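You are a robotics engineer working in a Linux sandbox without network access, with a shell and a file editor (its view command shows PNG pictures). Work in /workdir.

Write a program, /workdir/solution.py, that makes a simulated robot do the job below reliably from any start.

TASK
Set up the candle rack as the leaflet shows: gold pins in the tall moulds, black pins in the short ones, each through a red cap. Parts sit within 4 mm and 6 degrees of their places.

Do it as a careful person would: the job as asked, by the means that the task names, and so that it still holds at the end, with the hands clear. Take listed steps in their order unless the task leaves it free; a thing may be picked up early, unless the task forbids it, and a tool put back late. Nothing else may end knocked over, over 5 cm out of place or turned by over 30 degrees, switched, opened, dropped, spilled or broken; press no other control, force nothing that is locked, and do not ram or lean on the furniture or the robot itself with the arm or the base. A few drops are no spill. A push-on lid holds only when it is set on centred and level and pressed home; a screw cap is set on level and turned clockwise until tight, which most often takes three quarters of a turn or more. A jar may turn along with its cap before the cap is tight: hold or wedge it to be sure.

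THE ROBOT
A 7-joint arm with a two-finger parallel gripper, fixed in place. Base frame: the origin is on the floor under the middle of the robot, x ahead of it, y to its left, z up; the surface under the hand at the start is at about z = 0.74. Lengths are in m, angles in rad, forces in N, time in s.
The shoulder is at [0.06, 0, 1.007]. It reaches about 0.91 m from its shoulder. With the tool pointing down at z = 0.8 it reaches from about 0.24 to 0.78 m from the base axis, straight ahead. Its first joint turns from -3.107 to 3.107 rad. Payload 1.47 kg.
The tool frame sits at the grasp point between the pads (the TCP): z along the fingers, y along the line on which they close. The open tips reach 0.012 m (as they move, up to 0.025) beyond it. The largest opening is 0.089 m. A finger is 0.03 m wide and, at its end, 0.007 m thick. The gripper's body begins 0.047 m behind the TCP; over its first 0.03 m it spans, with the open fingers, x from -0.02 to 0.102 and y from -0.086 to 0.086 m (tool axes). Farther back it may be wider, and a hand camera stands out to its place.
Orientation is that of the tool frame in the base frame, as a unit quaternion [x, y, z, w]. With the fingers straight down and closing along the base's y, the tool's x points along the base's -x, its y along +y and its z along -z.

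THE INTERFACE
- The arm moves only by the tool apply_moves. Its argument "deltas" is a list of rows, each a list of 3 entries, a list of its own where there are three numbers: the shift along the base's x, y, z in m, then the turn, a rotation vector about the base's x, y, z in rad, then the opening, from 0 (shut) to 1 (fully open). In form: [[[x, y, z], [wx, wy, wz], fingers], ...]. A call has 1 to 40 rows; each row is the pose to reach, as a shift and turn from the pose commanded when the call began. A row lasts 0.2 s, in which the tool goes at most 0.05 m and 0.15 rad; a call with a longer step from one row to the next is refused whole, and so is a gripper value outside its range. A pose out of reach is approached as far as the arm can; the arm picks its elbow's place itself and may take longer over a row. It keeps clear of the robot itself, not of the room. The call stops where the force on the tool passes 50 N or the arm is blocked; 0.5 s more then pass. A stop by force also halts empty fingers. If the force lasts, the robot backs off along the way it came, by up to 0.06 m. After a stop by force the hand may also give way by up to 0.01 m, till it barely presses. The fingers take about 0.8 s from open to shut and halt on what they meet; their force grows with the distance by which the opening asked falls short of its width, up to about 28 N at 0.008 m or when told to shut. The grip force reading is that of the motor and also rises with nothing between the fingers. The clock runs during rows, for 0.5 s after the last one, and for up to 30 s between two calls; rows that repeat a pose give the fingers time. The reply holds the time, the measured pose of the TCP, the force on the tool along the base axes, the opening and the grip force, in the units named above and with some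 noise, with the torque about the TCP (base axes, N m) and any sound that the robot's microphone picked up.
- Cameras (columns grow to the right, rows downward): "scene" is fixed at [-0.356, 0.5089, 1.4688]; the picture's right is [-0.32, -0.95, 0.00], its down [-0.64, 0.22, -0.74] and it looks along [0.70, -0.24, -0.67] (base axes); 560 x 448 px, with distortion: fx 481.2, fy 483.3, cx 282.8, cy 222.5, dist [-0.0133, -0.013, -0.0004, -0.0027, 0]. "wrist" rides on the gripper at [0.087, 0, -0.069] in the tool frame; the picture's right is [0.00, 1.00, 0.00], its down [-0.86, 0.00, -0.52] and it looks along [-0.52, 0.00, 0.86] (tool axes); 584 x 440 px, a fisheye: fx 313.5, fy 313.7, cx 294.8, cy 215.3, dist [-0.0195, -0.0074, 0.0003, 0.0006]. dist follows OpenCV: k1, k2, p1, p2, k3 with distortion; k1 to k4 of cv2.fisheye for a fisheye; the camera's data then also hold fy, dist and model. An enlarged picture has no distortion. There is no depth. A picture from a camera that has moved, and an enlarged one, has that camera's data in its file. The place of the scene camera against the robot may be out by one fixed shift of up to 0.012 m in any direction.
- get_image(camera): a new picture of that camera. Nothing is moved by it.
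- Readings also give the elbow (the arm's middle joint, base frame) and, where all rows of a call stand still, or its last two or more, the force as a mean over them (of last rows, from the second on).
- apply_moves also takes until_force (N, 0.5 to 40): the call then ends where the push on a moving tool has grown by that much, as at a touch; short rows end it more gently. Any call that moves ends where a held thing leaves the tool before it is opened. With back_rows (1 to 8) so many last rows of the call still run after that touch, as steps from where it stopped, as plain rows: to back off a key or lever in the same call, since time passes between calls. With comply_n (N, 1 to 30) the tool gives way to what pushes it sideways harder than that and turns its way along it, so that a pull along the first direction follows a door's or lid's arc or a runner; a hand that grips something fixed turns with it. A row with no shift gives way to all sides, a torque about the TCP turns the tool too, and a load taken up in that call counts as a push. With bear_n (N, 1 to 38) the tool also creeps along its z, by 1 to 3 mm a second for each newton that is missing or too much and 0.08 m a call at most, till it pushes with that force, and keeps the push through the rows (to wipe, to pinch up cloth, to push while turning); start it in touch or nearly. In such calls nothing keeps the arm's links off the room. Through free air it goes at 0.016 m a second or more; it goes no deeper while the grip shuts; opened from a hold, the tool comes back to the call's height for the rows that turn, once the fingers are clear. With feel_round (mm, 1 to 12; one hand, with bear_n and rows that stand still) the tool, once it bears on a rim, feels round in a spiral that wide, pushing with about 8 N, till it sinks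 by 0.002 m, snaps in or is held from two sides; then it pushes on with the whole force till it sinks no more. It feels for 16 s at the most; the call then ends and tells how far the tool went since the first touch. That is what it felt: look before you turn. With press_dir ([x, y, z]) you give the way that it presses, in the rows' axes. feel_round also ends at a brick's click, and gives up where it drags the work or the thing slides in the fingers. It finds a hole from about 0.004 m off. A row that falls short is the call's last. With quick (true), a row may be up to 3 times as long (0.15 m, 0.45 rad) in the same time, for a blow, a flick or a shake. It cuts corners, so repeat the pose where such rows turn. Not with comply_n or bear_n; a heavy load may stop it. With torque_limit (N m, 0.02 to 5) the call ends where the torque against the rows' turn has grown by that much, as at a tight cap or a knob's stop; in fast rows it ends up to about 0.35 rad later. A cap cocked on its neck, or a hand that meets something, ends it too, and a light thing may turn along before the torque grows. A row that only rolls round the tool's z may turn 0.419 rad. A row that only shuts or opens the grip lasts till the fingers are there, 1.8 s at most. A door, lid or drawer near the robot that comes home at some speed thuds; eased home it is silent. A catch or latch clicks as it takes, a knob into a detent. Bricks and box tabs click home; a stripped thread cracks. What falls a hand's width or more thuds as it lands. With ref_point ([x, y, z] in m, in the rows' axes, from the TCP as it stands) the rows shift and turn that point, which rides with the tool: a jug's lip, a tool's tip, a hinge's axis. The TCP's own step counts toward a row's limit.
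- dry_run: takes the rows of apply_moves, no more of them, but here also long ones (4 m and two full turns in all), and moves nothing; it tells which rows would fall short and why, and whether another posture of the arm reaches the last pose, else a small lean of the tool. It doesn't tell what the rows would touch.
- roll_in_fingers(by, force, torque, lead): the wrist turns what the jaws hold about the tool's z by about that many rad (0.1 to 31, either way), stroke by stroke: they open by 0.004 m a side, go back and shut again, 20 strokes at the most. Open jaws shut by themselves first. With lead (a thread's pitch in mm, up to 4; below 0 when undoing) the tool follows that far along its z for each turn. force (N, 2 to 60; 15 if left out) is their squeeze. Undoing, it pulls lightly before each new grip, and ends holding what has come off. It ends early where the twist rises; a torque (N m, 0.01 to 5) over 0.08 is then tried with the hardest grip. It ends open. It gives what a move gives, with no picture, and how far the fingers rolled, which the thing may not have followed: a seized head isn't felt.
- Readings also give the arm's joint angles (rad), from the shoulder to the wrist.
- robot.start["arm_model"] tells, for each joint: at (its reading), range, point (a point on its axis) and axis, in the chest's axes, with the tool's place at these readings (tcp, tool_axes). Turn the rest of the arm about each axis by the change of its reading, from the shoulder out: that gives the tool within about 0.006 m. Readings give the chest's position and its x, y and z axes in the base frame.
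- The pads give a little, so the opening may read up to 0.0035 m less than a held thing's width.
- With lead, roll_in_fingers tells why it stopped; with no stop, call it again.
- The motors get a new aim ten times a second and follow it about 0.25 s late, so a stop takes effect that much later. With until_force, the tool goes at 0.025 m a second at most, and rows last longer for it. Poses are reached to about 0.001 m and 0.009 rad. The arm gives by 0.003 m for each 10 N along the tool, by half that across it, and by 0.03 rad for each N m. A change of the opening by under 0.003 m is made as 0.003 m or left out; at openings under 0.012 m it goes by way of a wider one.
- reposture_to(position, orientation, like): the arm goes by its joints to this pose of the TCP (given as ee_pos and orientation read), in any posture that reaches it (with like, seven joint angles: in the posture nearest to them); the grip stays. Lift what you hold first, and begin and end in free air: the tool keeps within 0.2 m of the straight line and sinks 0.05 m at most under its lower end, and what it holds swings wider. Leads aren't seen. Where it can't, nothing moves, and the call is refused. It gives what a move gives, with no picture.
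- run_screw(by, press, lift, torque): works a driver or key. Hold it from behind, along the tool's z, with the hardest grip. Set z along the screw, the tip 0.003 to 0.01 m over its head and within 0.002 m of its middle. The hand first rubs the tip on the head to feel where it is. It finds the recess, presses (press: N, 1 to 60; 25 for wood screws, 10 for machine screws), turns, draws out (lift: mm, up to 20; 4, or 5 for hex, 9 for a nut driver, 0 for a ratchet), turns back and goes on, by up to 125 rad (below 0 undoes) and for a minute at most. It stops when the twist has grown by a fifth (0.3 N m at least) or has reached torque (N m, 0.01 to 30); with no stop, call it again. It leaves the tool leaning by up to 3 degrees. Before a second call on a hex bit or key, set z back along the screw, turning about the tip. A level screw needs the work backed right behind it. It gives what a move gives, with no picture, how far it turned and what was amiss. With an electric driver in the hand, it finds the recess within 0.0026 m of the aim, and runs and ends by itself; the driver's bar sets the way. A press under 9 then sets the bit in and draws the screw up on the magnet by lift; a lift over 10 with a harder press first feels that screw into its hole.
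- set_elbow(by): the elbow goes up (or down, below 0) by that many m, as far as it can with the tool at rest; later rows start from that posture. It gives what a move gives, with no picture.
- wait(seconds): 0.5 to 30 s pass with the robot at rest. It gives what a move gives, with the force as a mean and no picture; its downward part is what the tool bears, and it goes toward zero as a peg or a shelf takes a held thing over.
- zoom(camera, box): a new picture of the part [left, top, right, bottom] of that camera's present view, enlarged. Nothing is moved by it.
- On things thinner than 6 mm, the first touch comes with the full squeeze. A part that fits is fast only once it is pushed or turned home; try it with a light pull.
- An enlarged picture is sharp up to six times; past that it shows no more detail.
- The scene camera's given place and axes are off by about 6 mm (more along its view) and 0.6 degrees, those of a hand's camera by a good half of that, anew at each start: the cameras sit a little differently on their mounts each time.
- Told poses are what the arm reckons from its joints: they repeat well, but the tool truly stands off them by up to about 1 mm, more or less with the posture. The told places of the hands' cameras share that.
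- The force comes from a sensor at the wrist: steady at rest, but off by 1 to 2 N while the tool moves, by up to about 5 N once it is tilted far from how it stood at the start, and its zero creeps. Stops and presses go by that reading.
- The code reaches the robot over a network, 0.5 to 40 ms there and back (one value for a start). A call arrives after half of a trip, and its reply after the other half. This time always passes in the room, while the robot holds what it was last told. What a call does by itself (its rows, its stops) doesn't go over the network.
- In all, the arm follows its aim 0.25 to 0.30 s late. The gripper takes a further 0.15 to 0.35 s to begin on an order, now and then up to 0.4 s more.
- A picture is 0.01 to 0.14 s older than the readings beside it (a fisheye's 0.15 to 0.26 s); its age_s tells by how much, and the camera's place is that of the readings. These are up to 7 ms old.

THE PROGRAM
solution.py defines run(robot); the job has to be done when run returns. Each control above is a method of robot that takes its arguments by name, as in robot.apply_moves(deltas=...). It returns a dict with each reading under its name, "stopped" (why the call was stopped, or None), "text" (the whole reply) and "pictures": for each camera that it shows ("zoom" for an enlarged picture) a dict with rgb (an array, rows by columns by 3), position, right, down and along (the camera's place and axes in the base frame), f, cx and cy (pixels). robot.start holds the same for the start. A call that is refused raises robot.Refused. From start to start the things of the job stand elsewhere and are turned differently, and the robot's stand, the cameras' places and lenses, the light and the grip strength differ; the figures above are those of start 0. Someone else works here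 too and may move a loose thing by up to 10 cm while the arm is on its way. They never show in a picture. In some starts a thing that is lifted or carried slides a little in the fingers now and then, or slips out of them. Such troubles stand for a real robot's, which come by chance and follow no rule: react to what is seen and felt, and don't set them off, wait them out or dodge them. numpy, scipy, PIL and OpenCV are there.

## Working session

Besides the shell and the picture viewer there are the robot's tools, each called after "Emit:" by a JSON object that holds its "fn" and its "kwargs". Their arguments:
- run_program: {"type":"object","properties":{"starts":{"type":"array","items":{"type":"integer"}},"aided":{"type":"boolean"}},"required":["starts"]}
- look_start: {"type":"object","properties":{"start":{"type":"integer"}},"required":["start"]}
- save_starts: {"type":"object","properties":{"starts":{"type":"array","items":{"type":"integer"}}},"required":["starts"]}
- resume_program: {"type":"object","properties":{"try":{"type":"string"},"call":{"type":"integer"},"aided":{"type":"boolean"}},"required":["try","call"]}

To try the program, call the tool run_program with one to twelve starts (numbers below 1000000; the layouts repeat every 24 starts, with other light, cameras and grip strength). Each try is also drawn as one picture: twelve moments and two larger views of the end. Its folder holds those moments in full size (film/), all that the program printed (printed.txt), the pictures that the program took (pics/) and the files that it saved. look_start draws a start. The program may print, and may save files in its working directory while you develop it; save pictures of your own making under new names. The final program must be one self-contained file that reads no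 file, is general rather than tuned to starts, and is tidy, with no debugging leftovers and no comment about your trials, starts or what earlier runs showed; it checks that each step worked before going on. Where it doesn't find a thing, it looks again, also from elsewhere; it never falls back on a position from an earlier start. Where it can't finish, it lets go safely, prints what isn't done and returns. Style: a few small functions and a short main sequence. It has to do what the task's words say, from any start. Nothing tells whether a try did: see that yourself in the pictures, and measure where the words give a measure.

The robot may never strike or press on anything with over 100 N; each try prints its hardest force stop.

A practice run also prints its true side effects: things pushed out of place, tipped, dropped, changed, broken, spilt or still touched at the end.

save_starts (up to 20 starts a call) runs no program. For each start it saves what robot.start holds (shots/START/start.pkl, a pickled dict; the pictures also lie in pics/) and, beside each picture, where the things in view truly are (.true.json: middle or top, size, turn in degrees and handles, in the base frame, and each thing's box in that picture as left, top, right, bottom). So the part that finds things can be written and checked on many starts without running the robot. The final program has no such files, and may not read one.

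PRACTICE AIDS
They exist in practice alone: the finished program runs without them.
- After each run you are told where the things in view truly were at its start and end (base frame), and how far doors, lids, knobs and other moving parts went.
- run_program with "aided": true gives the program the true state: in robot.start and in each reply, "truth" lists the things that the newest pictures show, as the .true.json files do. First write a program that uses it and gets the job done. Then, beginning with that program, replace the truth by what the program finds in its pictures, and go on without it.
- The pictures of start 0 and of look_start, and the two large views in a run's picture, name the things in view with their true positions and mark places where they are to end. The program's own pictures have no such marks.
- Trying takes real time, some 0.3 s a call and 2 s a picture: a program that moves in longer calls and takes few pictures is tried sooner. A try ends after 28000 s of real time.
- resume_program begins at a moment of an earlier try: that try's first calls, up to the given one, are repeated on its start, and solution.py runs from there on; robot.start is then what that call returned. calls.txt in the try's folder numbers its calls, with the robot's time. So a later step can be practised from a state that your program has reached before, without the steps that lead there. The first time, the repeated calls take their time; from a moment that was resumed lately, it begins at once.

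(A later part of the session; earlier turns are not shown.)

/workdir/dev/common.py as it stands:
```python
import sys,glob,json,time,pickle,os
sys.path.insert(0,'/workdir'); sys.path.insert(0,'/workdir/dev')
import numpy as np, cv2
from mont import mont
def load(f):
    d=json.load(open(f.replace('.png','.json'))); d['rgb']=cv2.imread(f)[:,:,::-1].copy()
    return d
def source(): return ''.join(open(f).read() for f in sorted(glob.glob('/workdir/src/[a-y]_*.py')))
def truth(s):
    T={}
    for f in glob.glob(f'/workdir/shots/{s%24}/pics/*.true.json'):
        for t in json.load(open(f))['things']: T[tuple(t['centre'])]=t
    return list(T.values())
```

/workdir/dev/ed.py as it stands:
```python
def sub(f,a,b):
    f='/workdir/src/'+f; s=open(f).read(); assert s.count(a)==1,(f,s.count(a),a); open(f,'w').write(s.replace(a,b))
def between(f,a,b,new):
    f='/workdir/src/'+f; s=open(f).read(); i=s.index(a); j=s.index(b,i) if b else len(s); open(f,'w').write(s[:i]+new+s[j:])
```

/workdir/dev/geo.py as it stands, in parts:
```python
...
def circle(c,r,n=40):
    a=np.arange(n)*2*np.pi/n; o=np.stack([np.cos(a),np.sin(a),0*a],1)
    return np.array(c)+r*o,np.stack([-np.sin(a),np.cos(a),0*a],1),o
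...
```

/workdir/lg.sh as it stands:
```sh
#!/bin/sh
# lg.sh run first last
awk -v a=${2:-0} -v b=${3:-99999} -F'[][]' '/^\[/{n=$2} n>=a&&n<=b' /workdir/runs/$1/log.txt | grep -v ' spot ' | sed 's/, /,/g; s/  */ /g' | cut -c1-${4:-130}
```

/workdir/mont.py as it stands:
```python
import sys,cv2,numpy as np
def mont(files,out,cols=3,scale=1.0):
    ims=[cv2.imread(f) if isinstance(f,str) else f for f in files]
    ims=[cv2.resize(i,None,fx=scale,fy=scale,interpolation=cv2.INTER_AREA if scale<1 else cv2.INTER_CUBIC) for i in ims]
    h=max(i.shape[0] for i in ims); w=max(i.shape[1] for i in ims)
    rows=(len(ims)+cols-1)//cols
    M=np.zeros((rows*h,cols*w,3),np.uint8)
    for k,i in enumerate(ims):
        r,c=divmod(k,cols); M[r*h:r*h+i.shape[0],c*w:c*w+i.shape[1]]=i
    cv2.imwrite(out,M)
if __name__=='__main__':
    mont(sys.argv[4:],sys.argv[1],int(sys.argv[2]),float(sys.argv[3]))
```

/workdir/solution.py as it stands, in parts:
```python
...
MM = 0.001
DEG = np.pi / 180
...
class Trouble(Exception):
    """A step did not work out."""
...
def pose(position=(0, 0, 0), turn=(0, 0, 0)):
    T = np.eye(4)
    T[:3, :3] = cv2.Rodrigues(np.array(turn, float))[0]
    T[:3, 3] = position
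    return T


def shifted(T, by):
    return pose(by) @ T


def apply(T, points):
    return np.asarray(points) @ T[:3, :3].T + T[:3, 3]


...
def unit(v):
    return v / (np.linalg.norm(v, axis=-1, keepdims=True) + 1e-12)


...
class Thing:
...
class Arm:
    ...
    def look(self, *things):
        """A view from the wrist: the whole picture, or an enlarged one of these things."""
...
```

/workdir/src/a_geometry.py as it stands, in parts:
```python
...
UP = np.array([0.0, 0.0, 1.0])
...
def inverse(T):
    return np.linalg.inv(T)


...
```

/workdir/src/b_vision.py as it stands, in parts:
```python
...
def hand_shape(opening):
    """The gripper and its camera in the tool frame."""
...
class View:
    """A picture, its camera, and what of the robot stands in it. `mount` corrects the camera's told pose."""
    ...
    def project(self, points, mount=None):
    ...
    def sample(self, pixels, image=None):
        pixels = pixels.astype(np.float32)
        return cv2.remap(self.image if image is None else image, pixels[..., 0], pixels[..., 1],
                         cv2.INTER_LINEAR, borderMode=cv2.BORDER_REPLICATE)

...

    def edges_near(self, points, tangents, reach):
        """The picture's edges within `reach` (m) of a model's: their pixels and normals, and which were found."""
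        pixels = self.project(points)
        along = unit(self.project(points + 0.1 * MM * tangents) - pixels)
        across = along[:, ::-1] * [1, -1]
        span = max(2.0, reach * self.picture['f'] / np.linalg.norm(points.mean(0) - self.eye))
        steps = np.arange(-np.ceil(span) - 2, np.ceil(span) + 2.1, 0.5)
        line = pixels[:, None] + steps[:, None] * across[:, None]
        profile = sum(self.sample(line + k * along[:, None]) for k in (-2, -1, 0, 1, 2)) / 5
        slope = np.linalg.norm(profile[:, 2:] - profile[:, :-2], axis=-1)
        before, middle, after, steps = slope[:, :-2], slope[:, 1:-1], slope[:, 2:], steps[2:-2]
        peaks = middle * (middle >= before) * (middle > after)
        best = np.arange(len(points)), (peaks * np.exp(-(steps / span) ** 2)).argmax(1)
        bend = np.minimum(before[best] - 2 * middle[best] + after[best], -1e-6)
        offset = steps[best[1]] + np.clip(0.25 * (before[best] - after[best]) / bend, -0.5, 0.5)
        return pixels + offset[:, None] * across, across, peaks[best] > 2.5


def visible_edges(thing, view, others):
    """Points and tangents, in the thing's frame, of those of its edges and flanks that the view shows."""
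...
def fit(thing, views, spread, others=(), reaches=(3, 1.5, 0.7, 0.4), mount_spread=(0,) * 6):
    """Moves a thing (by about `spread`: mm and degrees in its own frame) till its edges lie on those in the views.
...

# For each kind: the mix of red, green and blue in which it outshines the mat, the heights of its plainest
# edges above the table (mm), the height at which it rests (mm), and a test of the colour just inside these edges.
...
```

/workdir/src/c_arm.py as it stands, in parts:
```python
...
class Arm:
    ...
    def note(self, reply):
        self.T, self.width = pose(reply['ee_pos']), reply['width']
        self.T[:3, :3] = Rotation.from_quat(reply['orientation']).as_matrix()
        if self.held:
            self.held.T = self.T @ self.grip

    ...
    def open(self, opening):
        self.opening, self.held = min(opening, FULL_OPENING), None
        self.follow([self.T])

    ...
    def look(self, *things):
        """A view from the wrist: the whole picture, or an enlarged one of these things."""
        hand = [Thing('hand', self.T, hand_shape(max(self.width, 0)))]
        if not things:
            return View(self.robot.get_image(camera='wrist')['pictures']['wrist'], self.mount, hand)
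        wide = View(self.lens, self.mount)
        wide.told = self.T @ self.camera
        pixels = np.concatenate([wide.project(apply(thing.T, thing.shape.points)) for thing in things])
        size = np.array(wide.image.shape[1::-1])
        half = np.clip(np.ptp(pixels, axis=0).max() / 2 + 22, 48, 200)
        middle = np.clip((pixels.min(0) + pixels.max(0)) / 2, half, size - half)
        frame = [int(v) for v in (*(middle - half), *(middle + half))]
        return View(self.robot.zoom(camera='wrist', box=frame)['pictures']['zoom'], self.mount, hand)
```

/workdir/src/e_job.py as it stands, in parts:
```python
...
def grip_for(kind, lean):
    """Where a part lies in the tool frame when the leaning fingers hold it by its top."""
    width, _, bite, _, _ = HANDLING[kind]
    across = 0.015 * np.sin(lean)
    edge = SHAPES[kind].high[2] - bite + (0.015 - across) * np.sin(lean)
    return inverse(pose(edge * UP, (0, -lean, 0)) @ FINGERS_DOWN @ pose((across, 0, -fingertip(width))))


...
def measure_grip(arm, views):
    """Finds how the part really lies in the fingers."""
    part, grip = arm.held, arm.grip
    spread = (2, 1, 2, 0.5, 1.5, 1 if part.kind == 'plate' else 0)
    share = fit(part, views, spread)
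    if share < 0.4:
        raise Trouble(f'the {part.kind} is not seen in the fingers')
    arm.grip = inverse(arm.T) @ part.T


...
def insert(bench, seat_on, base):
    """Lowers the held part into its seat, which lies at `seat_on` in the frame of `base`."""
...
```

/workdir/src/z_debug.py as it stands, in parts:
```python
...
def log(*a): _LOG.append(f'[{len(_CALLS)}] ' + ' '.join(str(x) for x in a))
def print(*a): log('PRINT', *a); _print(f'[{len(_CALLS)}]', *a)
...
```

```bash
cd /workdir; ./lg.sh 012_start0 0 260 150
```

```text
[2] shut w 0.0 F [-0.2,0.0,0.1]
[30] fit calibrate plate q0.84 d [0.4,-1.3,-0.4] [0.0,0.0,1.7] at [355.1,172.5,753.6]
[30] fit calibrate plate q0.84 d [-0.0,0.0,-0.0] [0.0,0.0,-0.0] at [355.1,172.5,753.6]
[30] fit find_rack rack q0.79 d [0.8,1.9,0.0] [0.0,0.0,0.1] at [504.8,294.5,739.6]
[30] PICK plate [355.0,173.0,754.0] r 0.342 t None
[35] fit pick plate q0.91 d [0.6,0.5,-0.0] [0.0,0.0,-0.0] at [355.9,172.6,753.6]
[36] bring 1 calls err [0.77,0.13,-0.21] [0.0,0.0,-0.0]
[37] lower 24.2 free moved [0.3,0.0,-24.5] F [0.2,0.1,0.1] w 0.0568
[38] shut w 0.0372 F [0.5,-0.2,0.3]
[38] held twist -62.0 lean 0.0 True
[40] fit measure_grip plate q0.95 d [-0.3,1.2,0.1] [-0.3,0.3,-0.1] at [537.0,264.1,882.1]
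[40] fit insert rack q0.91 d [0.7,0.4,-0.4] [0.0,0.0,-0.0] at [505.7,294.3,739.2]
[41] bring 1 calls err [-0.34,0.03,-0.63] [-0.1,0.1,0.3]
[42] lower 24.1 hit moved [0.0,0.6,-18.6] F [0.2,0.2,0.3] w 0.0372
[45] fit install plate q0.83 d [-0.1,0.2,1.3] [0.0,0.0,-0.3] at [505.7,294.5,794.5]
[45] PICK tall mould [203.0,490.0,740.0] r 0.511 t None
[50] fit pick tall mould q0.81 d [-0.4,-0.3,-0.2] [0.0,0.0,0.0] at [203.6,489.9,739.4]
[51] bring 1 calls err [-0.18,0.1,-0.18] [-0.2,0.0,-0.2]
[52] lower 36.2 free moved [0.0,0.2,-36.1] F [0.3,-0.2,0.5] w 0.0576
[53] shut w 0.0436 F [0.2,0.1,0.4]
[53] held twist 0.0 lean 0.0 True
[56] fit measure_grip tall mould q0.70 d [-1.2,0.7,0.1] [0.0,0.6,0.0] at [478.9,372.6,818.2]
[56] fit insert plate q0.83 d [-0.5,-0.4,-0.3] [0.0,0.0,0.2] at [505.1,294.6,794.2]
[62] bring 6 calls err [0.27,0.26,-0.41] [0.1,-0.2,-0.1]
[63] lower 45.9 hit moved [0.1,-0.2,-41.4] F [0.0,0.1,0.7] w 0.0436
[66] fit install tall mould q0.82 d [0.4,-0.5,0.2] [0.0,0.0,0.0] at [479.7,373.0,764.4]
[66] PICK tall mould [327.0,487.0,740.0] r 0.555 t None
[71] fit pick tall mould q0.75 d [-0.3,0.4,-0.2] [0.0,0.0,0.0] at [326.8,486.8,739.4]
[72] bring 1 calls err [0.31,0.33,0.19] [-0.4,-0.1,0.1]
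[73] lower 35.8 free moved [0.4,-0.1,-34.8] F [0.5,0.2,0.1] w 0.058
[74] shut w 0.044 F [-0.1,0.4,0.2]
[74] held twist -0.0 lean 0.0 True
[77] fit measure_grip tall mould q0.77 d [-1.5,0.7,0.0] [-0.2,0.6,0.0] at [529.3,321.8,818.9]
[77] fit insert plate q0.74 d [0.1,0.3,0.4] [0.0,0.0,0.1] at [505.4,294.8,794.6]
[83] bring 6 calls err [-0.57,0.31,-0.03] [-0.1,0.1,0.2]
[84] lower 45.5 hit moved [0.4,0.4,-41.4] F [0.5,0.2,0.4] w 0.044
[87] fit install tall mould q0.76 d [1.2,0.5,-0.2] [0.0,0.0,0.0] at [532.8,321.2,764.5]
[87] PICK tall mould [649.0,385.0,740.0] r 0.704 t None
[92] fit pick tall mould q0.67 d [0.5,0.4,-0.4] [0.0,0.0,0.0] at [649.0,386.0,739.2]
[94] bring 2 calls err [-0.29,0.11,0.05] [0.1,0.0,-0.1]
[95] lower 35.9 free moved [0.0,0.5,-35.9] F [0.3,0.2,0.3] w 0.0584
[96] shut w 0.044 F [0.2,0.0,0.3]
[96] held twist -15.0 lean 8.0 True
[99] fit measure_grip tall mould q0.73 d [-0.7,0.9,-0.0] [-0.2,0.6,0.0] at [583.4,269.4,818.8]
[99] fit insert plate q0.63 d [0.3,0.8,0.9] [0.0,0.0,-0.1] at [506.2,295.1,795.5]
[103] bring 4 calls err [-0.33,0.05,0.47] [-0.1,-0.2,0.1]
[104] lower 45.0 hit moved [-0.5,0.1,-5.2] F [0.0,0.4,-0.5] w 0.044
[107] bring 2 calls err [-0.24,0.27,-0.14] [0.1,0.1,-0.3]
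[108] lower 45.6 hit moved [-1.5,0.7,-6.0] F [-0.1,0.4,-0.3] w 0.044
[115] bring 6 calls err [0.46,0.32,-0.24] [0.0,0.1,0.1]
[116] lower 45.7 hit moved [0.6,0.1,-43.0] F [0.8,0.1,0.3] w 0.044
[119] fit install tall mould q0.80 d [-0.3,-0.4,-1.0] [0.0,0.0,0.0] at [584.3,268.4,764.4]
[119] PICK short mould [54.0,552.0,740.0] r 0.552 t None
[124] fit pick short mould q0.77 d [0.5,0.6,-0.4] [0.0,0.0,0.0] at [53.0,552.2,739.2]
[125] bring 1 calls err [0.28,0.6,0.51] [-0.0,0.2,0.3]
[126] lower 31.5 free moved [0.2,0.2,-31.3] F [0.1,0.4,0.2] w 0.0584
[127] shut w 0.0436 F [0.2,0.4,0.0]
[127] held twist -0.0 lean 0.0 True
[131] fit measure_grip short mould q0.67 d [-1.2,1.3,0.0] [-0.0,0.8,0.0] at [426.1,321.1,819.3]
[131] fit insert plate q0.83 d [-0.7,-0.8,-1.0] [0.0,0.0,-0.0] at [505.1,295.1,794.5]
[137] bring 6 calls err [0.07,-0.83,-0.44] [0.1,0.2,-0.1]
[138] lower 45.9 hit moved [0.0,0.1,-5.0] F [0.3,0.0,-0.2] w 0.0436
[145] bring 6 calls err [0.45,0.29,0.35] [-0.1,-0.2,-0.1]
[146] lower 45.1 hit moved [0.0,-0.3,-5.2] F [0.0,0.1,-0.5] w 0.0436
[153] bring 6 calls err [0.62,-0.1,-0.54] [0.1,0.2,0.4]
[154] lower 46.0 hit moved [0.8,0.4,-42.1] F [0.6,0.4,0.3] w 0.0436
[157] fit install short mould q0.76 d [-0.2,0.1,-0.2] [0.0,0.0,0.0] at [426.5,321.5,764.3]
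[157] PICK short mould [438.0,531.0,740.0] r 0.651 t None
[162] fit pick short mould q0.68 d [0.3,-0.4,0.1] [0.0,0.0,0.0] at [438.0,530.4,739.7]
[163] bring 1 calls err [-0.63,-0.05,0.42] [0.2,0.4,0.4]
[164] lower 31.6 free moved [0.2,-0.1,-31.5] F [0.3,0.1,0.3] w 0.058
[165] shut w 0.0436 F [0.3,0.1,0.5]
[165] held twist -45.0 lean 0.0 True
[168] fit measure_grip short mould q0.66 d [-1.0,1.3,-0.5] [-0.1,0.8,0.0] at [477.1,269.8,817.9]
[168] fit insert plate q0.79 d [0.1,-0.0,-0.2] [0.0,0.0,-0.1] at [505.2,295.0,794.3]
[170] bring 2 calls err [0.21,0.13,-0.25] [0.0,-0.1,0.3]
[171] lower 45.7 hit moved [0.6,0.2,-41.5] F [0.7,0.4,0.4] w 0.0436
[174] fit install short mould q0.76 d [1.1,0.1,0.1] [0.0,0.0,0.0] at [479.8,269.6,764.4]
[174] PICK short mould [504.0,493.0,740.0] r 0.663 t None
[179] fit pick short mould q0.02 d [0.8,0.1,-0.0] [0.0,0.0,0.0] at [504.2,493.7,739.6]
[179] PRINT the short mould is not where it was; looking again
[198] PICK short mould [441.0,536.0,740.0] r 0.658 t None
[203] fit pick short mould q0.69 d [0.2,1.4,-0.3] [0.0,0.0,0.0] at [440.4,536.9,739.3]
[204] bring 1 calls err [0.52,0.34,-0.46] [-0.3,-0.2,-0.2]
[205] lower 32.5 free moved [0.4,0.9,-32.4] F [-0.1,-0.3,0.2] w 0.058
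[206] shut w 0.0432 F [0.0,-0.1,0.1]
[206] held twist 0.0 lean 0.0 True
[209] fit measure_grip short mould q0.70 d [-1.2,0.9,-2.0] [0.1,0.9,0.0] at [529.7,215.6,815.7]
[209] fit insert plate q0.77 d [0.1,0.1,-0.0] [0.0,0.0,0.3] at [505.3,295.0,794.3]
[213] bring 4 calls err [0.07,-0.37,0.14] [-0.3,-0.3,0.2]
[214] lower 45.4 hit moved [0.1,-0.5,-41.1] F [0.2,-0.2,0.3] w 0.0432
[217] fit install short mould q0.79 d [0.9,-0.0,0.2] [0.0,0.0,0.0] at [532.3,216.9,764.5]
[217] PICK gold pin [669.0,-34.0,740.0] r 0.61 t None
[222] fit pick gold pin q0.75 d [-1.2,1.1,0.1] [0.0,0.0,0.0] at [667.5,-32.5,739.7]
[223] bring 1 calls err [-0.18,0.18,0.44] [0.3,-0.0,-0.4]
[224] lower 22.6 free moved [0.6,-0.3,-22.6] F [0.0,0.0,0.4] w 0.0296
[225] shut w 0.004 F [0.0,0.1,0.4]
[225] held twist 0.0 lean 0.0 True
[229] fit measure_grip gold pin q0.57 d [1.2,1.0,0.5] [0.1,-0.4,-0.0] at [479.9,375.7,886.8]
[229] fit insert tall mould q0.75 d [-0.3,-0.2,-0.2] [0.0,0.0,0.0] at [479.6,373.0,764.3]
[235] bring 6 calls err [0.31,-0.36,-0.63] [-0.1,0.1,0.1]
[236] lower 113.1 hit moved [-0.2,-0.2,-108.1] F [0.2,0.3,0.3] w 0.004
[239] fit install gold pin q0.62 d [0.2,0.4,-0.2] [0.0,0.0,0.0] at [479.5,373.4,768.1]
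[239] PICK gold pin [662.0,209.0,740.0] r 0.637 t None
[244] fit pick gold pin q0.79 d [-0.8,-0.1,0.0] [0.0,0.0,0.0] at [661.5,208.4,739.6]
[245] bring 1 calls err [0.22,0.19,0.3] [-0.3,-0.1,0.4]
[246] lower 22.7 free moved [0.2,0.1,-22.8] F [0.2,0.2,0.1] w 0.03
[247] shut w 0.004 F [-0.1,-0.1,0.3]
[247] held twist -0.0 lean 0.0 True
[250] fit measure_grip gold pin q0.74 d [0.5,0.4,0.1] [0.1,-0.1,0.0] at [533.4,321.8,886.7]
[250] fit insert tall mould q0.75 d [-0.3,-0.2,-0.1] [0.0,0.0,0.0] at [532.3,321.2,764.1]
[251] bring 1 calls err [-0.06,0.34,0.31] [-0.1,-0.1,-0.4]
[252] lower 112.2 hit moved [0.4,0.5,-107.5] F [0.0,0.2,0.3] w 0.004
[255] fit install gold pin q0.68 d [0.0,0.4,-0.0] [0.0,0.0,0.0] at [532.1,321.6,768.1]
[255] PICK gold pin [696.0,324.0,740.0] r 0.714 t None
[260] fit pick gold pin q0.79 d [-0.7,-0.4,-0.0] [0.0,0.0,0.0] at [695.4,323.5,739.6]
```

View /workdir/runs/012_start0/film.png

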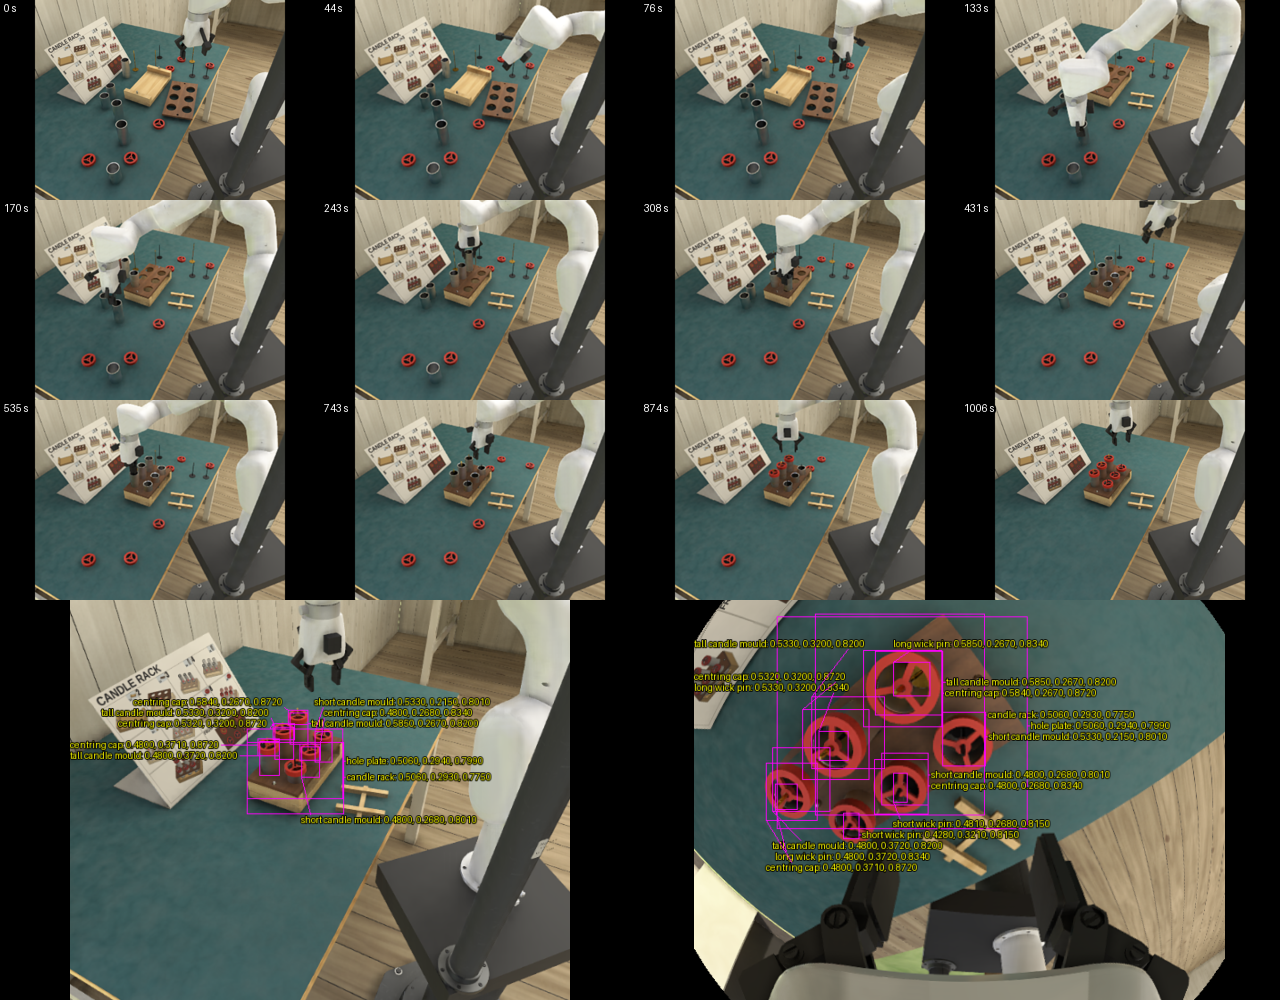

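```bash
cd /workdir; cat > dev/stats.py <<'E'
import sys,re,collections,glob
import numpy as np
Q=collections.defaultdict(list); tries=collections.defaultdict(list)
for run in sys.argv[1:]:
  for d in sorted(glob.glob('/workdir/runs/'+run)):
    kind=None;n=0
    for l in open(d+'/log.txt'):
        m=re.search(r'fit (\w+) ([a-z ]+) q([\d.]+)',l)
        if m: Q[m[1],m[2]].append(float(m[3]))
        m=re.search(r'PICK ([a-z ]+) \[',l)
        if m: kind=m[1]; n=0
        if ' lower ' in l and 'hit' in l: n+=1
        if 'fit install' in l and kind: tries[kind].append(n); kind=None
for k,v in sorted(Q.items()): print(k,len(v),np.round(np.percentile(v,[0,10,50,100]),2))
for k,v in tries.items(): print(k,''.join(map(str,v)))
E
python3 dev/stats.py '012_*'; ./lg.sh 012_start3 100 140 150;  ./lg.sh 012_start3 225 262 150; ./lg.sh 012_start3 385 440 150
```

```text
('calibrate', 'plate') 8 [0.83 0.83 0.84 0.86]
('find_rack', 'rack') 4 [0.77 0.78 0.8  0.82]
('insert', 'plate') 24 [0.63 0.74 0.81 0.87]
('insert', 'rack') 4 [0.71 0.75 0.87 0.91]
('insert', 'short mould') 24 [0.73 0.74 0.8  0.93]
('insert', 'tall mould') 23 [0.6  0.72 0.82 0.93]
('install', 'black pin') 12 [0.57 0.57 0.64 0.71]
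('install', 'cap') 24 [0.89 0.9  0.92 0.96]
('install', 'gold pin') 11 [0.5  0.62 0.68 0.75]
('install', 'plate') 4 [0.83 0.84 0.86 0.88]
('install', 'short mould') 12 [0.73 0.74 0.76 0.91]
('install', 'tall mould') 12 [0.74 0.75 0.81 0.86]
('measure_grip', 'black pin') 12 [0.71 0.71 0.81 0.96]
('measure_grip', 'cap') 26 [0.19 0.85 0.88 0.94]
('measure_grip', 'gold pin') 11 [0.57 0.64 0.74 0.8 ]
('measure_grip', 'plate') 4 [0.93 0.93 0.94 0.95]
('measure_grip', 'short mould') 13 [0.2  0.66 0.69 0.77]
('measure_grip', 'tall mould') 12 [0.66 0.7  0.72 0.83]
('pick', 'black pin') 12 [0.74 0.79 0.85 0.88]
('pick', 'cap') 26 [0.92 0.92 0.93 0.95]
('pick', 'gold pin') 13 [0.7  0.75 0.79 0.84]
('pick', 'plate') 4 [0.91 0.92 0.95 0.95]
('pick', 'short mould') 14 [0.02 0.67 0.72 0.77]
('pick', 'tall mould') 12 [0.67 0.68 0.76 0.81]
plate 1111
tall mould 113111111111
short mould 311111111111
gold pin 11111111111
black pin 111111111111
cap 111111111111111111111111
[101] fit measure_grip tall mould q0.73 d [-0.5,0.3,0.4] [-0.0,0.5,0.0] at [495.3,-60.2,818.9]
[101] fit insert plate q0.85 d [-0.3,0.0,-0.1] [0.0,0.0,-0.1] at [471.0,18.6,794.3]
[104] bring 3 calls err [0.33,0.11,0.17] [0.2,0.0,0.3]
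[105] lower 45.3 hit moved [0.4,-0.2,-41.2] F [0.1,-0.3,-0.1] w 0.044
[108] fit install tall mould q0.86 d [-0.2,-0.1,-0.4] [0.0,0.0,0.0] at [495.8,-60.5,763.9]
[108] PICK short mould [401.0,258.0,739.0] r 0.428 t None
[113] fit pick short mould q0.75 d [0.3,-0.5,-0.0] [0.0,0.0,0.0] at [401.9,257.7,739.1]
[115] bring 2 calls err [0.05,-0.2,-0.35] [-0.2,-0.1,0.2]
[116] lower 32.4 free moved [0.6,0.5,-32.0] F [0.3,0.1,0.2] w 0.0584
[117] shut w 0.0436 F [0.1,0.0,0.3]
[117] held twist -0.0 lean 0.0 True
[120] fit measure_grip short mould q0.20 d [0.7,0.3,-1.2] [0.2,0.1,0.0] at [446.0,97.1,816.7]
[120] PRINT the short mould is not seen in the fingers; looking again
[122] lower 25.0 hit moved [0.3,0.3,-9.5] F [0.3,0.1,0.3] w 0.0432
[140] PICK short mould [356.0,241.0,739.0] r 0.381 t None
[229] bring 6 calls err [-0.4,0.05,-0.07] [-0.1,-0.1,-0.2]
[230] lower 112.6 hit moved [0.2,0.2,-107.8] F [0.0,0.4,0.3] w 0.004
[233] fit install gold pin q0.75 d [0.0,-0.2,0.0] [0.0,0.0,0.0] at [507.3,11.7,768.0]
[233] PICK gold pin [555.0,-290.0,739.0] r 0.574 t None
[238] fit pick gold pin q0.79 d [-0.7,0.6,0.1] [0.0,0.0,0.0] at [554.9,-288.9,739.2]
[239] bring 1 calls err [-0.42,-0.05,0.54] [0.4,-0.2,0.2]
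[240] lower 22.5 free moved [0.5,-0.3,-21.9] F [0.1,0.4,0.0] w 0.03
[241] shut w 0.004 F [0.2,0.4,0.1]
[241] held twist -0.0 lean 0.0 True
[242] STOP stopped in row 10: the held thing left the tool; the commanded pose is now the measured one [0.5548,-0.289,1.0091]
[242] PRINT the gold pin slipped out of the fingers; looking again
[260] PRINT no gold pin was found; looking again
[260] PICK black pin [275.0,-145.0,739.0] r 0.26 t None
[385] fit install cap q0.92 d [0.3,-0.2,-0.0] [0.0,0.0,0.0] at [447.4,98.1,827.1]
[385] PICK cap [282.0,460.0,739.0] r 0.511 t None
[390] fit pick cap q0.93 d [0.5,-0.1,-0.2] [0.0,0.0,0.0] at [281.8,460.7,738.9]
[391] bring 1 calls err [-0.12,0.08,-0.11] [-0.1,-0.1,0.1]
[392] lower 14.6 free moved [0.3,0.1,-14.8] F [0.1,0.2,0.0] w 0.0656
[393] shut w 0.0512 F [0.1,0.1,0.0]
[393] held twist -0.0 lean 0.0 True
[397] fit measure_grip cap q0.19 d [-1.2,0.2,1.2] [0.0,0.3,-0.0] at [435.0,25.7,905.3]
[397] PRINT the cap is not seen in the fingers; looking again
[399] lower 25.0 hit moved [0.0,0.5,-20.4] F [-0.3,-0.1,0.6] w 0.0508
[417] PICK cap [355.0,240.0,739.0] r 0.38 t None
[422] fit pick cap q0.93 d [0.1,-0.0,-0.0] [0.0,0.0,0.0] at [355.0,240.1,739.1]
[424] bring 2 calls err [-0.46,0.04,0.88] [-0.2,0.2,-0.1]
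[425] lower 13.6 free moved [0.1,-0.1,-13.4] F [-0.2,0.0,0.0] w 0.066
[426] shut w 0.0512 F [0.0,0.0,-0.2]
[426] held twist 0.0 lean 0.0 True
[429] fit measure_grip cap q0.25 d [-0.1,0.3,-1.5] [-0.0,0.3,-0.0] at [435.6,25.3,902.3]
[429] PRINT the cap is not seen in the fingers; looking again
[431] lower 25.0 hit moved [-0.3,-0.1,-21.0] F [0.5,0.0,0.1] w 0.0508
```

```bash
cd /workdir; python3 dev/replay.py 012_start3 100 432 -f 'measure_grip' -c 5 -s 0.5 -q -own; python3 -c "
import cv2;print(cv2.imread('m.png').shape)"
```

```text
[120] the short mould is not seen in the fingers; looking again
[242] the gold pin slipped out of the fingers; looking again
[260] no gold pin was found; looking again
[397] the cap is not seen in the fingers; looking again
[429] the cap is not seen in the fingers; looking again
(1168, 1460, 3)
```

View /workdir/m.png

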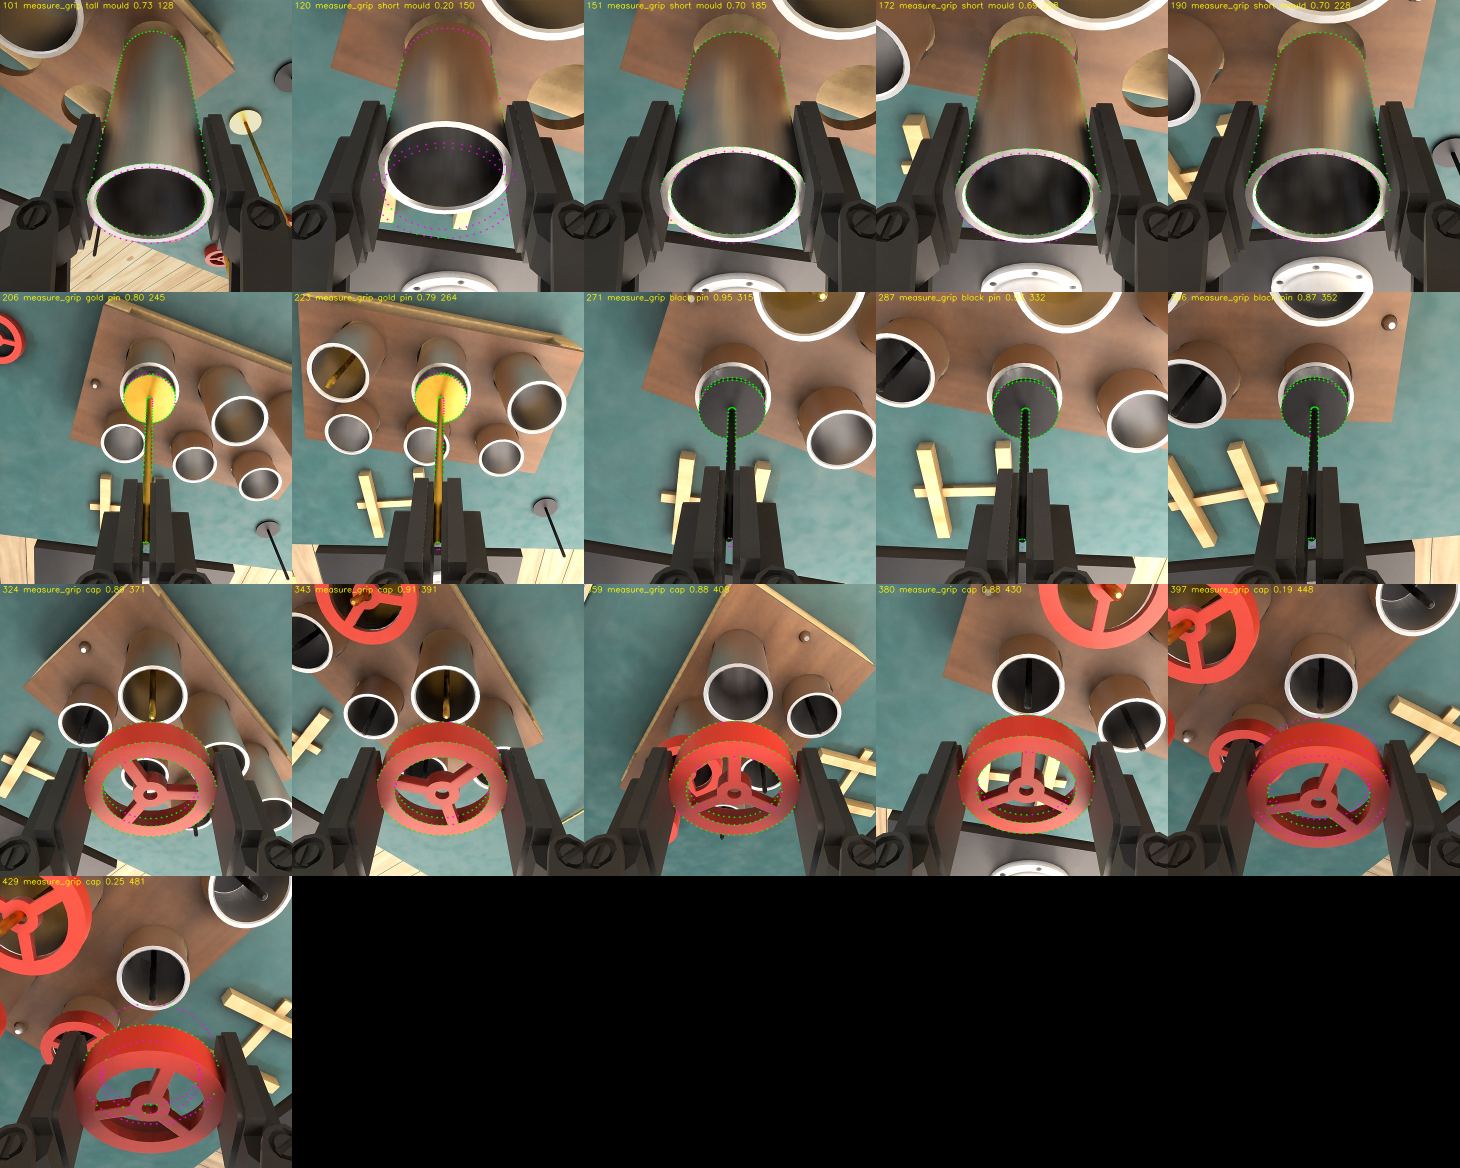

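```bash
cd /workdir; ls runs/011_start3/pics/*.png | sed -n '30,44p' | tr '\n' ' '; python3 - <<'E'
import sys; sys.path.insert(0,'dev')
from common import *
st,calls=pickle.load(open('runs/012_start3/calls.pkl','rb'))
files=[f for f in sorted(glob.glob('runs/012_start3/pics/*.png'),key=lambda f:int(os.path.basename(f).split('_')[0])) if '/000_' not in f]
k=0; sel=[]
for i,(n,kw,r) in enumerate(calls):
    if r.get('pictures'):
        if 242<=i<=260: sel.append(files[k])
        k+=1
print(sel)
a=sorted(glob.glob('runs/011_start3/pics/*.png'))
a=[f for f in a if int(os.path.basename(f)[:3])>=83][:8]
print(a)
mont([cv2.imread(f) for f in sel[:8]],'m.png',4,0.8)
mont([cv2.imread(f) for f in a],'m2.png',4,0.8)
E
```

```text
runs/011_start3/pics/099_wrist.png runs/011_start3/pics/102_wrist.png runs/011_start3/pics/104_wrist.png runs/011_start3/pics/106_wrist.png runs/011_start3/pics/109_wrist.png runs/011_start3/pics/111_wrist.png runs/011_start3/pics/113_wrist.png runs/011_start3/pics/115_wrist.png runs/011_start3/pics/118_wrist.png runs/011_start3/pics/120_wrist.png runs/011_start3/pics/122_wrist.png runs/011_start3/pics/125_wrist.png runs/011_start3/pics/127_wrist.png runs/011_start3/pics/129_wrist.png runs/011_start3/pics/131_wrist.png ['runs/012_start3/pics/288_wrist.png', 'runs/012_start3/pics/290_wrist.png', 'runs/012_start3/pics/292_wrist.png', 'runs/012_start3/pics/294_wrist.png', 'runs/012_start3/pics/297_wrist.png', 'runs/012_start3/pics/299_wrist.png', 'runs/012_start3/pics/301_wrist.png', 'runs/012_start3/pics/303_wrist.png']
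['runs/011_start3/pics/083_wrist.png', 'runs/011_start3/pics/085_wrist.png', 'runs/011_start3/pics/088_wrist.png', 'runs/011_start3/pics/090_wrist.png', 'runs/011_start3/pics/092_wrist.png', 'runs/011_start3/pics/095_wrist.png', 'runs/011_start3/pics/097_wrist.png', 'runs/011_start3/pics/099_wrist.png']
```

View /workdir/m.png

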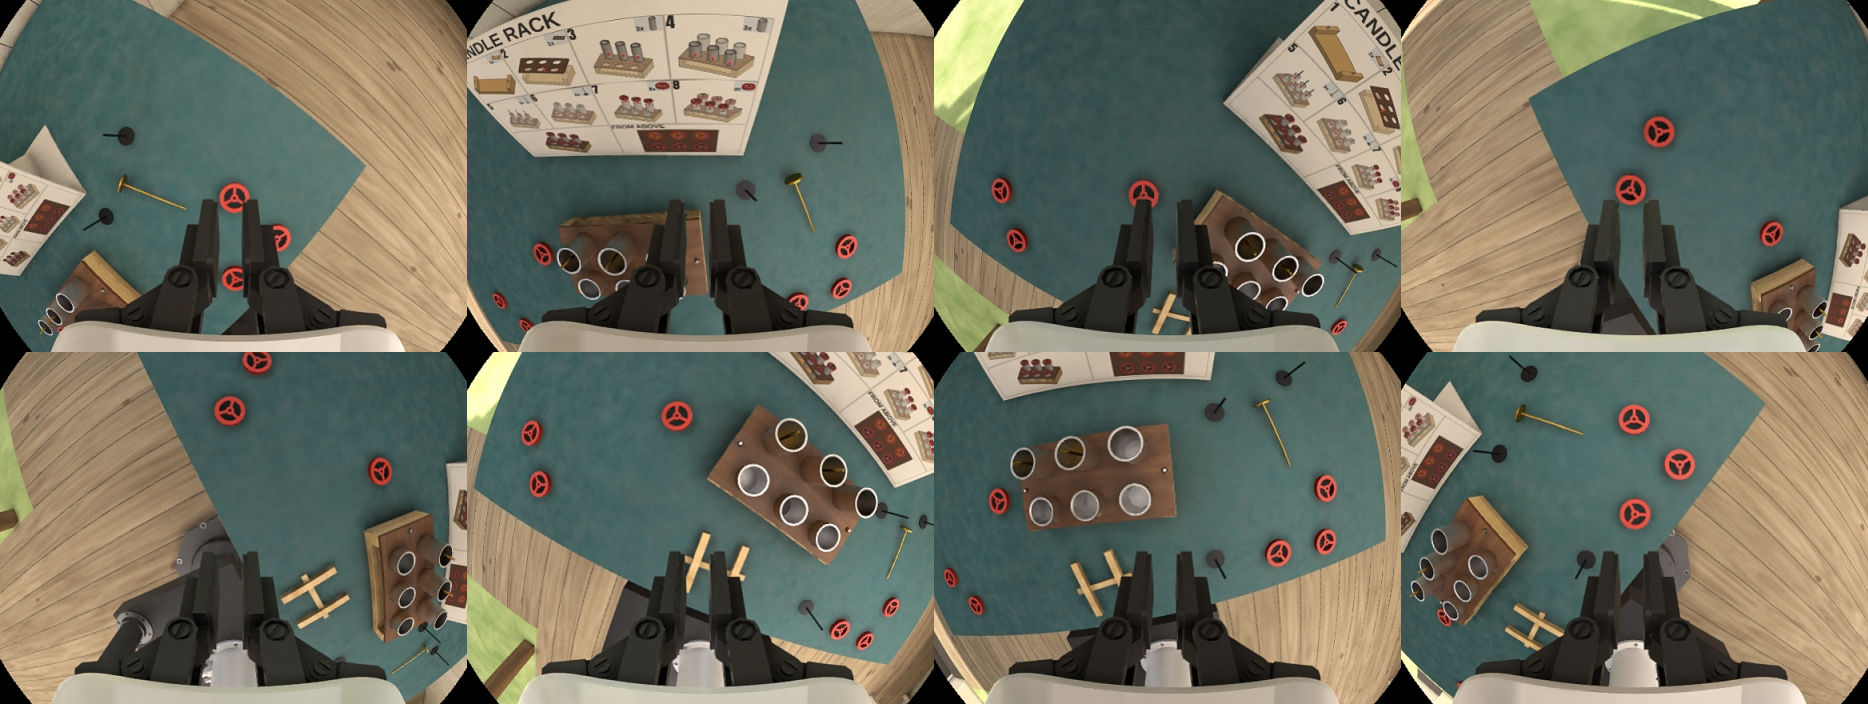

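View /workdir/m2.png

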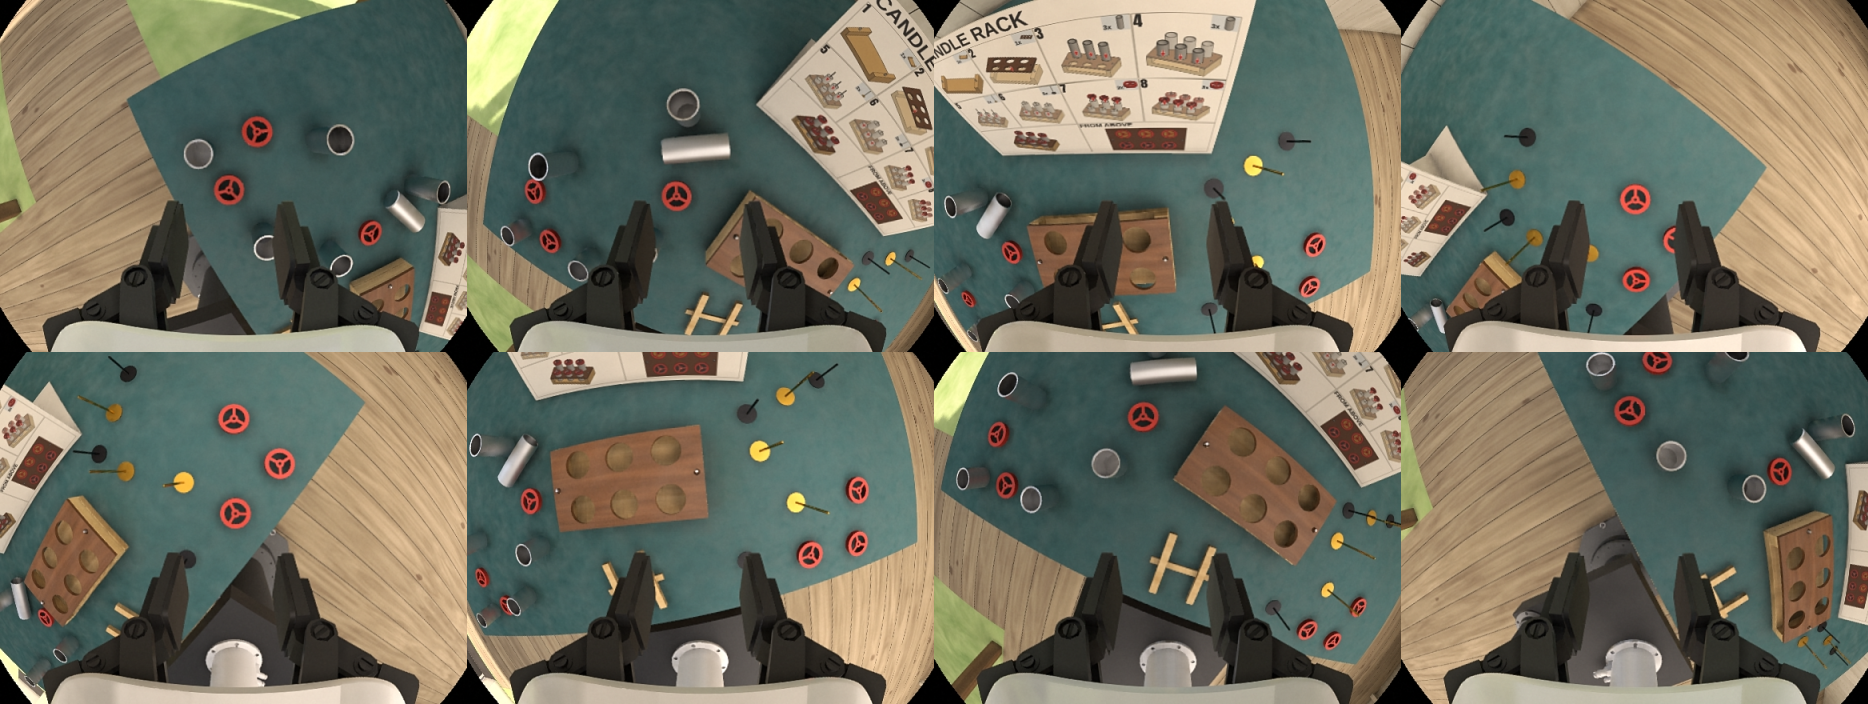

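```bash
cd /workdir/dev; python3 - <<'E'
from ed import *
sub('b_vision.py','''    def edges_near(self''','''    def directions(self, blur):
        """The direction of the picture's edges, as a doubled angle, spread over so many pixels."""
        down, right = np.gradient(self.image, axis=(0, 1))
        field = np.dstack([(right ** 2 - down ** 2).sum(-1), 2 * (right * down).sum(-1)])
        return cv2.GaussianBlur(field / (np.linalg.norm(field, axis=-1, keepdims=True) + 30), (0, 0), blur)

    def edges_near(self''')
sub('b_vision.py','''# For each kind: the mix''','''def seek(kind, views, poses, axes, reach, spread, others=()):
    """Tries a kind at these poses, each shifted by up to `reach` along two axes. Returns the best (share, thing)."""
    steps = np.linspace(-reach, reach, 25)
    shifts = np.array(list(itertools.product(steps, steps))) @ axes
    scores = np.zeros((len(poses), len(shifts)))
    for view in views:
        field = view.directions(reach / 20 * view.picture['f'] / np.linalg.norm(poses[0][:3, 3] - view.eye))
        for score, T in zip(scores, poses):
            points, tangents = visible_edges(Thing(kind, T), view, others)
            if len(points) > 8:
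                points, tangents = apply(T, points), tangents @ T[:3, :3].T
                x, y = unit(view.project(points + 0.1 * MM * tangents) - view.project(points)).T
                seen = view.sample(view.project(points + shifts[:, None]), field)
                score += (seen[..., 0] * (y * y - x * x) - seen[..., 1] * 2 * x * y).sum(1) / len(points) ** 0.5
    things = [Thing(kind, shifted(poses[k], shifts[scores[k].argmax()])) for k in np.argsort(-scores.max(1))[:5]]
    return max(((fit(thing, views, spread, others), thing) for thing in things), key=lambda pair: pair[0])


# For each kind: the mix''')
sub('e_job.py','''    share = fit(part, views, spread)
    if share < 0.4:
        raise Trouble(f'the {part.kind} is not seen in the fingers')
''','''    if fit(part, views, spread) < 0.55:
        tilts = [arm.T @ pose((0, 0, 0.01), (0, a * DEG, 0)) @ pose((0, 0, -0.01)) @ grip for a in range(-24, 25, 3)]
        share, found = seek(part.kind, [arm.look()], tilts, arm.T[:3, [0, 2]].T, 0.018, spread)
        if share < 0.45:
            raise Trouble(f'the {part.kind} is not seen in the fingers')
        part.T = found.T
        fit(part, [arm.look(part)], spread)
''')
E
cd ..; cat > dev/t6.py <<'E'
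from common import *
exec(source())
# in-hand search on recorded wide pictures
run='runs/012_start3'
st,calls=pickle.load(open(run+'/calls.pkl','rb'))
files=[f for f in sorted(glob.glob(run+'/pics/*.png'),key=lambda f:int(os.path.basename(f).split('_')[0])) if '/000_' not in f]
code=open(run+'/solution.py').read()
k=0; pic={}
for i,(n,kw,r) in enumerate(calls):
    if r.get('pictures'): pic[i+1]=files[k]; k+=1
cal=pickle.load(open('dev/cal.pkl','rb')); 
print(type(cal), cal.keys() if hasattr(cal,'keys') else len(cal))
mount=cal[3][0] if isinstance(cal[3],tuple) else cal[3]
print(mount)
E
python3 dev/t6.py | cut -c1-300 | head -20
```

```text
<class 'dict'> dict_keys([0, 1, 2, 3, 4, 5, 6, 7, 8, 9, 10, 11])
[[ 9.99974638e-01  5.88923028e-03  4.00509472e-03  2.60254441e-03]
 [-5.90043818e-03  9.99978694e-01  2.79237623e-03 -4.11199397e-04]
 [-3.98856444e-03 -2.81593723e-03  9.99988081e-01 -2.05271189e-03]
 [ 0.00000000e+00  0.00000000e+00  0.00000000e+00  1.00000000e+00]]
```

```bash
cd /workdir; cat > dev/rec.py <<'E'
from common import *
exec(source())
class Run:
    def __init__(s,name,mount=None):
        s.dir='/workdir/runs/'+name
        s.st,s.calls=pickle.load(open(s.dir+'/calls.pkl','rb'))
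        files=[f for f in sorted(glob.glob(s.dir+'/pics/*.png'),key=lambda f:int(os.path.basename(f).split('_')[0])) if '/000_' not in f]
        k=0; s.pic={}
        for i,(n,kw,r) in enumerate(s.calls):
            if r.get('pictures'): s.pic[i+1]=files[k]; k+=1
        if mount is None:
            if os.path.exists(s.dir+'/mount.npy'): mount=np.load(s.dir+'/mount.npy')
            else:
                c=pickle.load(open('/workdir/dev/cal.pkl','rb'))[int(name.split('start')[1])]; mount=c[0] if isinstance(c,tuple) else c
        s.mount=mount
    def arm(s,n):
        while 'ee_pos' not in s.calls[n-1][2] or s.calls[n-1][0] in ('get_image','zoom'): n-=1
        r=s.calls[n-1][2]; T=pose(r['ee_pos']); T[:3,:3]=Rotation.from_quat(r['orientation']).as_matrix(); return T,r['width']
    def view(s,n):
        p=dict(list(s.calls[n-1][2]['pictures'].values())[0]); p['rgb']=cv2.imread(s.pic[n])[:,:,::-1].copy(); p['file']=s.pic[n]
        T,w=s.arm(n); return View(p,s.mount,[Thing('hand',T,hand_shape(max(w,0)))])
    def views(s,a,b): return [s.view(n) for n in s.pic if a<=n<=b]
def overlay(things,v,others=(),label='',crop=None):
    im=v.picture['rgb'][:,:,::-1].copy(); z=1
    if crop:
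        c=v.project(apply(things[0].T,things[0].shape.high[2]/2*UP)); z=3; o=np.clip(c-crop,0,np.array(im.shape[1::-1])-2*crop).astype(int)
        im=cv2.resize(im[o[1]:o[1]+2*crop,o[0]:o[0]+2*crop],None,fx=z,fy=z,interpolation=cv2.INTER_CUBIC)
    else: o=np.zeros(2)
    for thing in things:
        P,Tn=visible_edges(thing,v,others)
        if len(P)>2:
            W=apply(thing.T,P); uv=v.project(W); px,n,ok=v.edges_near(W,Tn@thing.T[:3,:3].T,0.5*MM); r=abs(((uv-px)*n).sum(1))
            for p,g in zip((uv-o+.5)*z-.5,ok&(r<1)): cv2.circle(im,(int(p[0]*16),int(p[1]*16)),18,(0,255,0) if g else (255,0,255),-1,cv2.LINE_AA,4)
    cv2.putText(im,label,(4,16),0,0.55,(0,255,255),1,cv2.LINE_AA); return im
def r1(a,n=1): return np.round(np.asarray(a,float),n).tolist()
E
cat > dev/t6.py <<'E'
from rec import *
R=Run('012_start3'); ims=[]
for n,kind in [(119,'short mould'),(396,'cap'),(428,'cap'),(205,'gold pin'),(270,'black pin'),(100,'tall mould')]:
    v=R.view(n); T,w=R.arm(n); grip=grip_for(kind,0); t=time.time()
    tilts = [T @ pose((0, 0, 0.01), (0, a * DEG, 0)) @ pose((0, 0, -0.01)) @ grip for a in range(-24, 25, 3)]
    q,f=seek(kind,[v],tilts,T[:3,[0,2]].T,0.018,(2,1,2,.5,1.5,0))
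    q2=fit(f,[R.view(n+1)],(2,1,2,.5,1.5,0))
    D=inverse(T@grip)@f.T
    print(kind,q,q2,r1(D[:3,3]/MM),r1(cv2.Rodrigues(D[:3,:3])[0].ravel()/DEG),time.time()-t); ims.append(overlay([f],R.view(n+1)))
mont(ims,'m.png',6,0.5)
E
python3 dev/t6.py
```

```text
short mould 0.9097222222222222 0.7291666666666666 [-1.1, 0.1, -10.6] [-0.0, 0.6, 0.0] 0.5102941989898682
cap 0.9090909090909091 0.8954248366013072 [-1.0, 0.1, 5.6] [-0.0, 0.9, 0.0] 0.40166711807250977
cap 0.8774193548387097 0.9084967320261438 [-0.6, 0.2, 11.2] [-0.0, 0.3, 0.0] 0.40430212020874023
gold pin 0.88 0.75 [0.3, -0.0, -2.0] [0.1, 2.7, -0.0] 0.4372372627258301
black pin 0.4215686274509804 0.43137254901960786 [14.8, -0.5, 17.9] [-0.1, -2.8, -0.0] 0.35566234588623047
tall mould 0.8606060606060606 0.7383720930232558 [-0.6, 0.1, 0.3] [0.1, 0.1, 0.0] 0.5730812549591064
```

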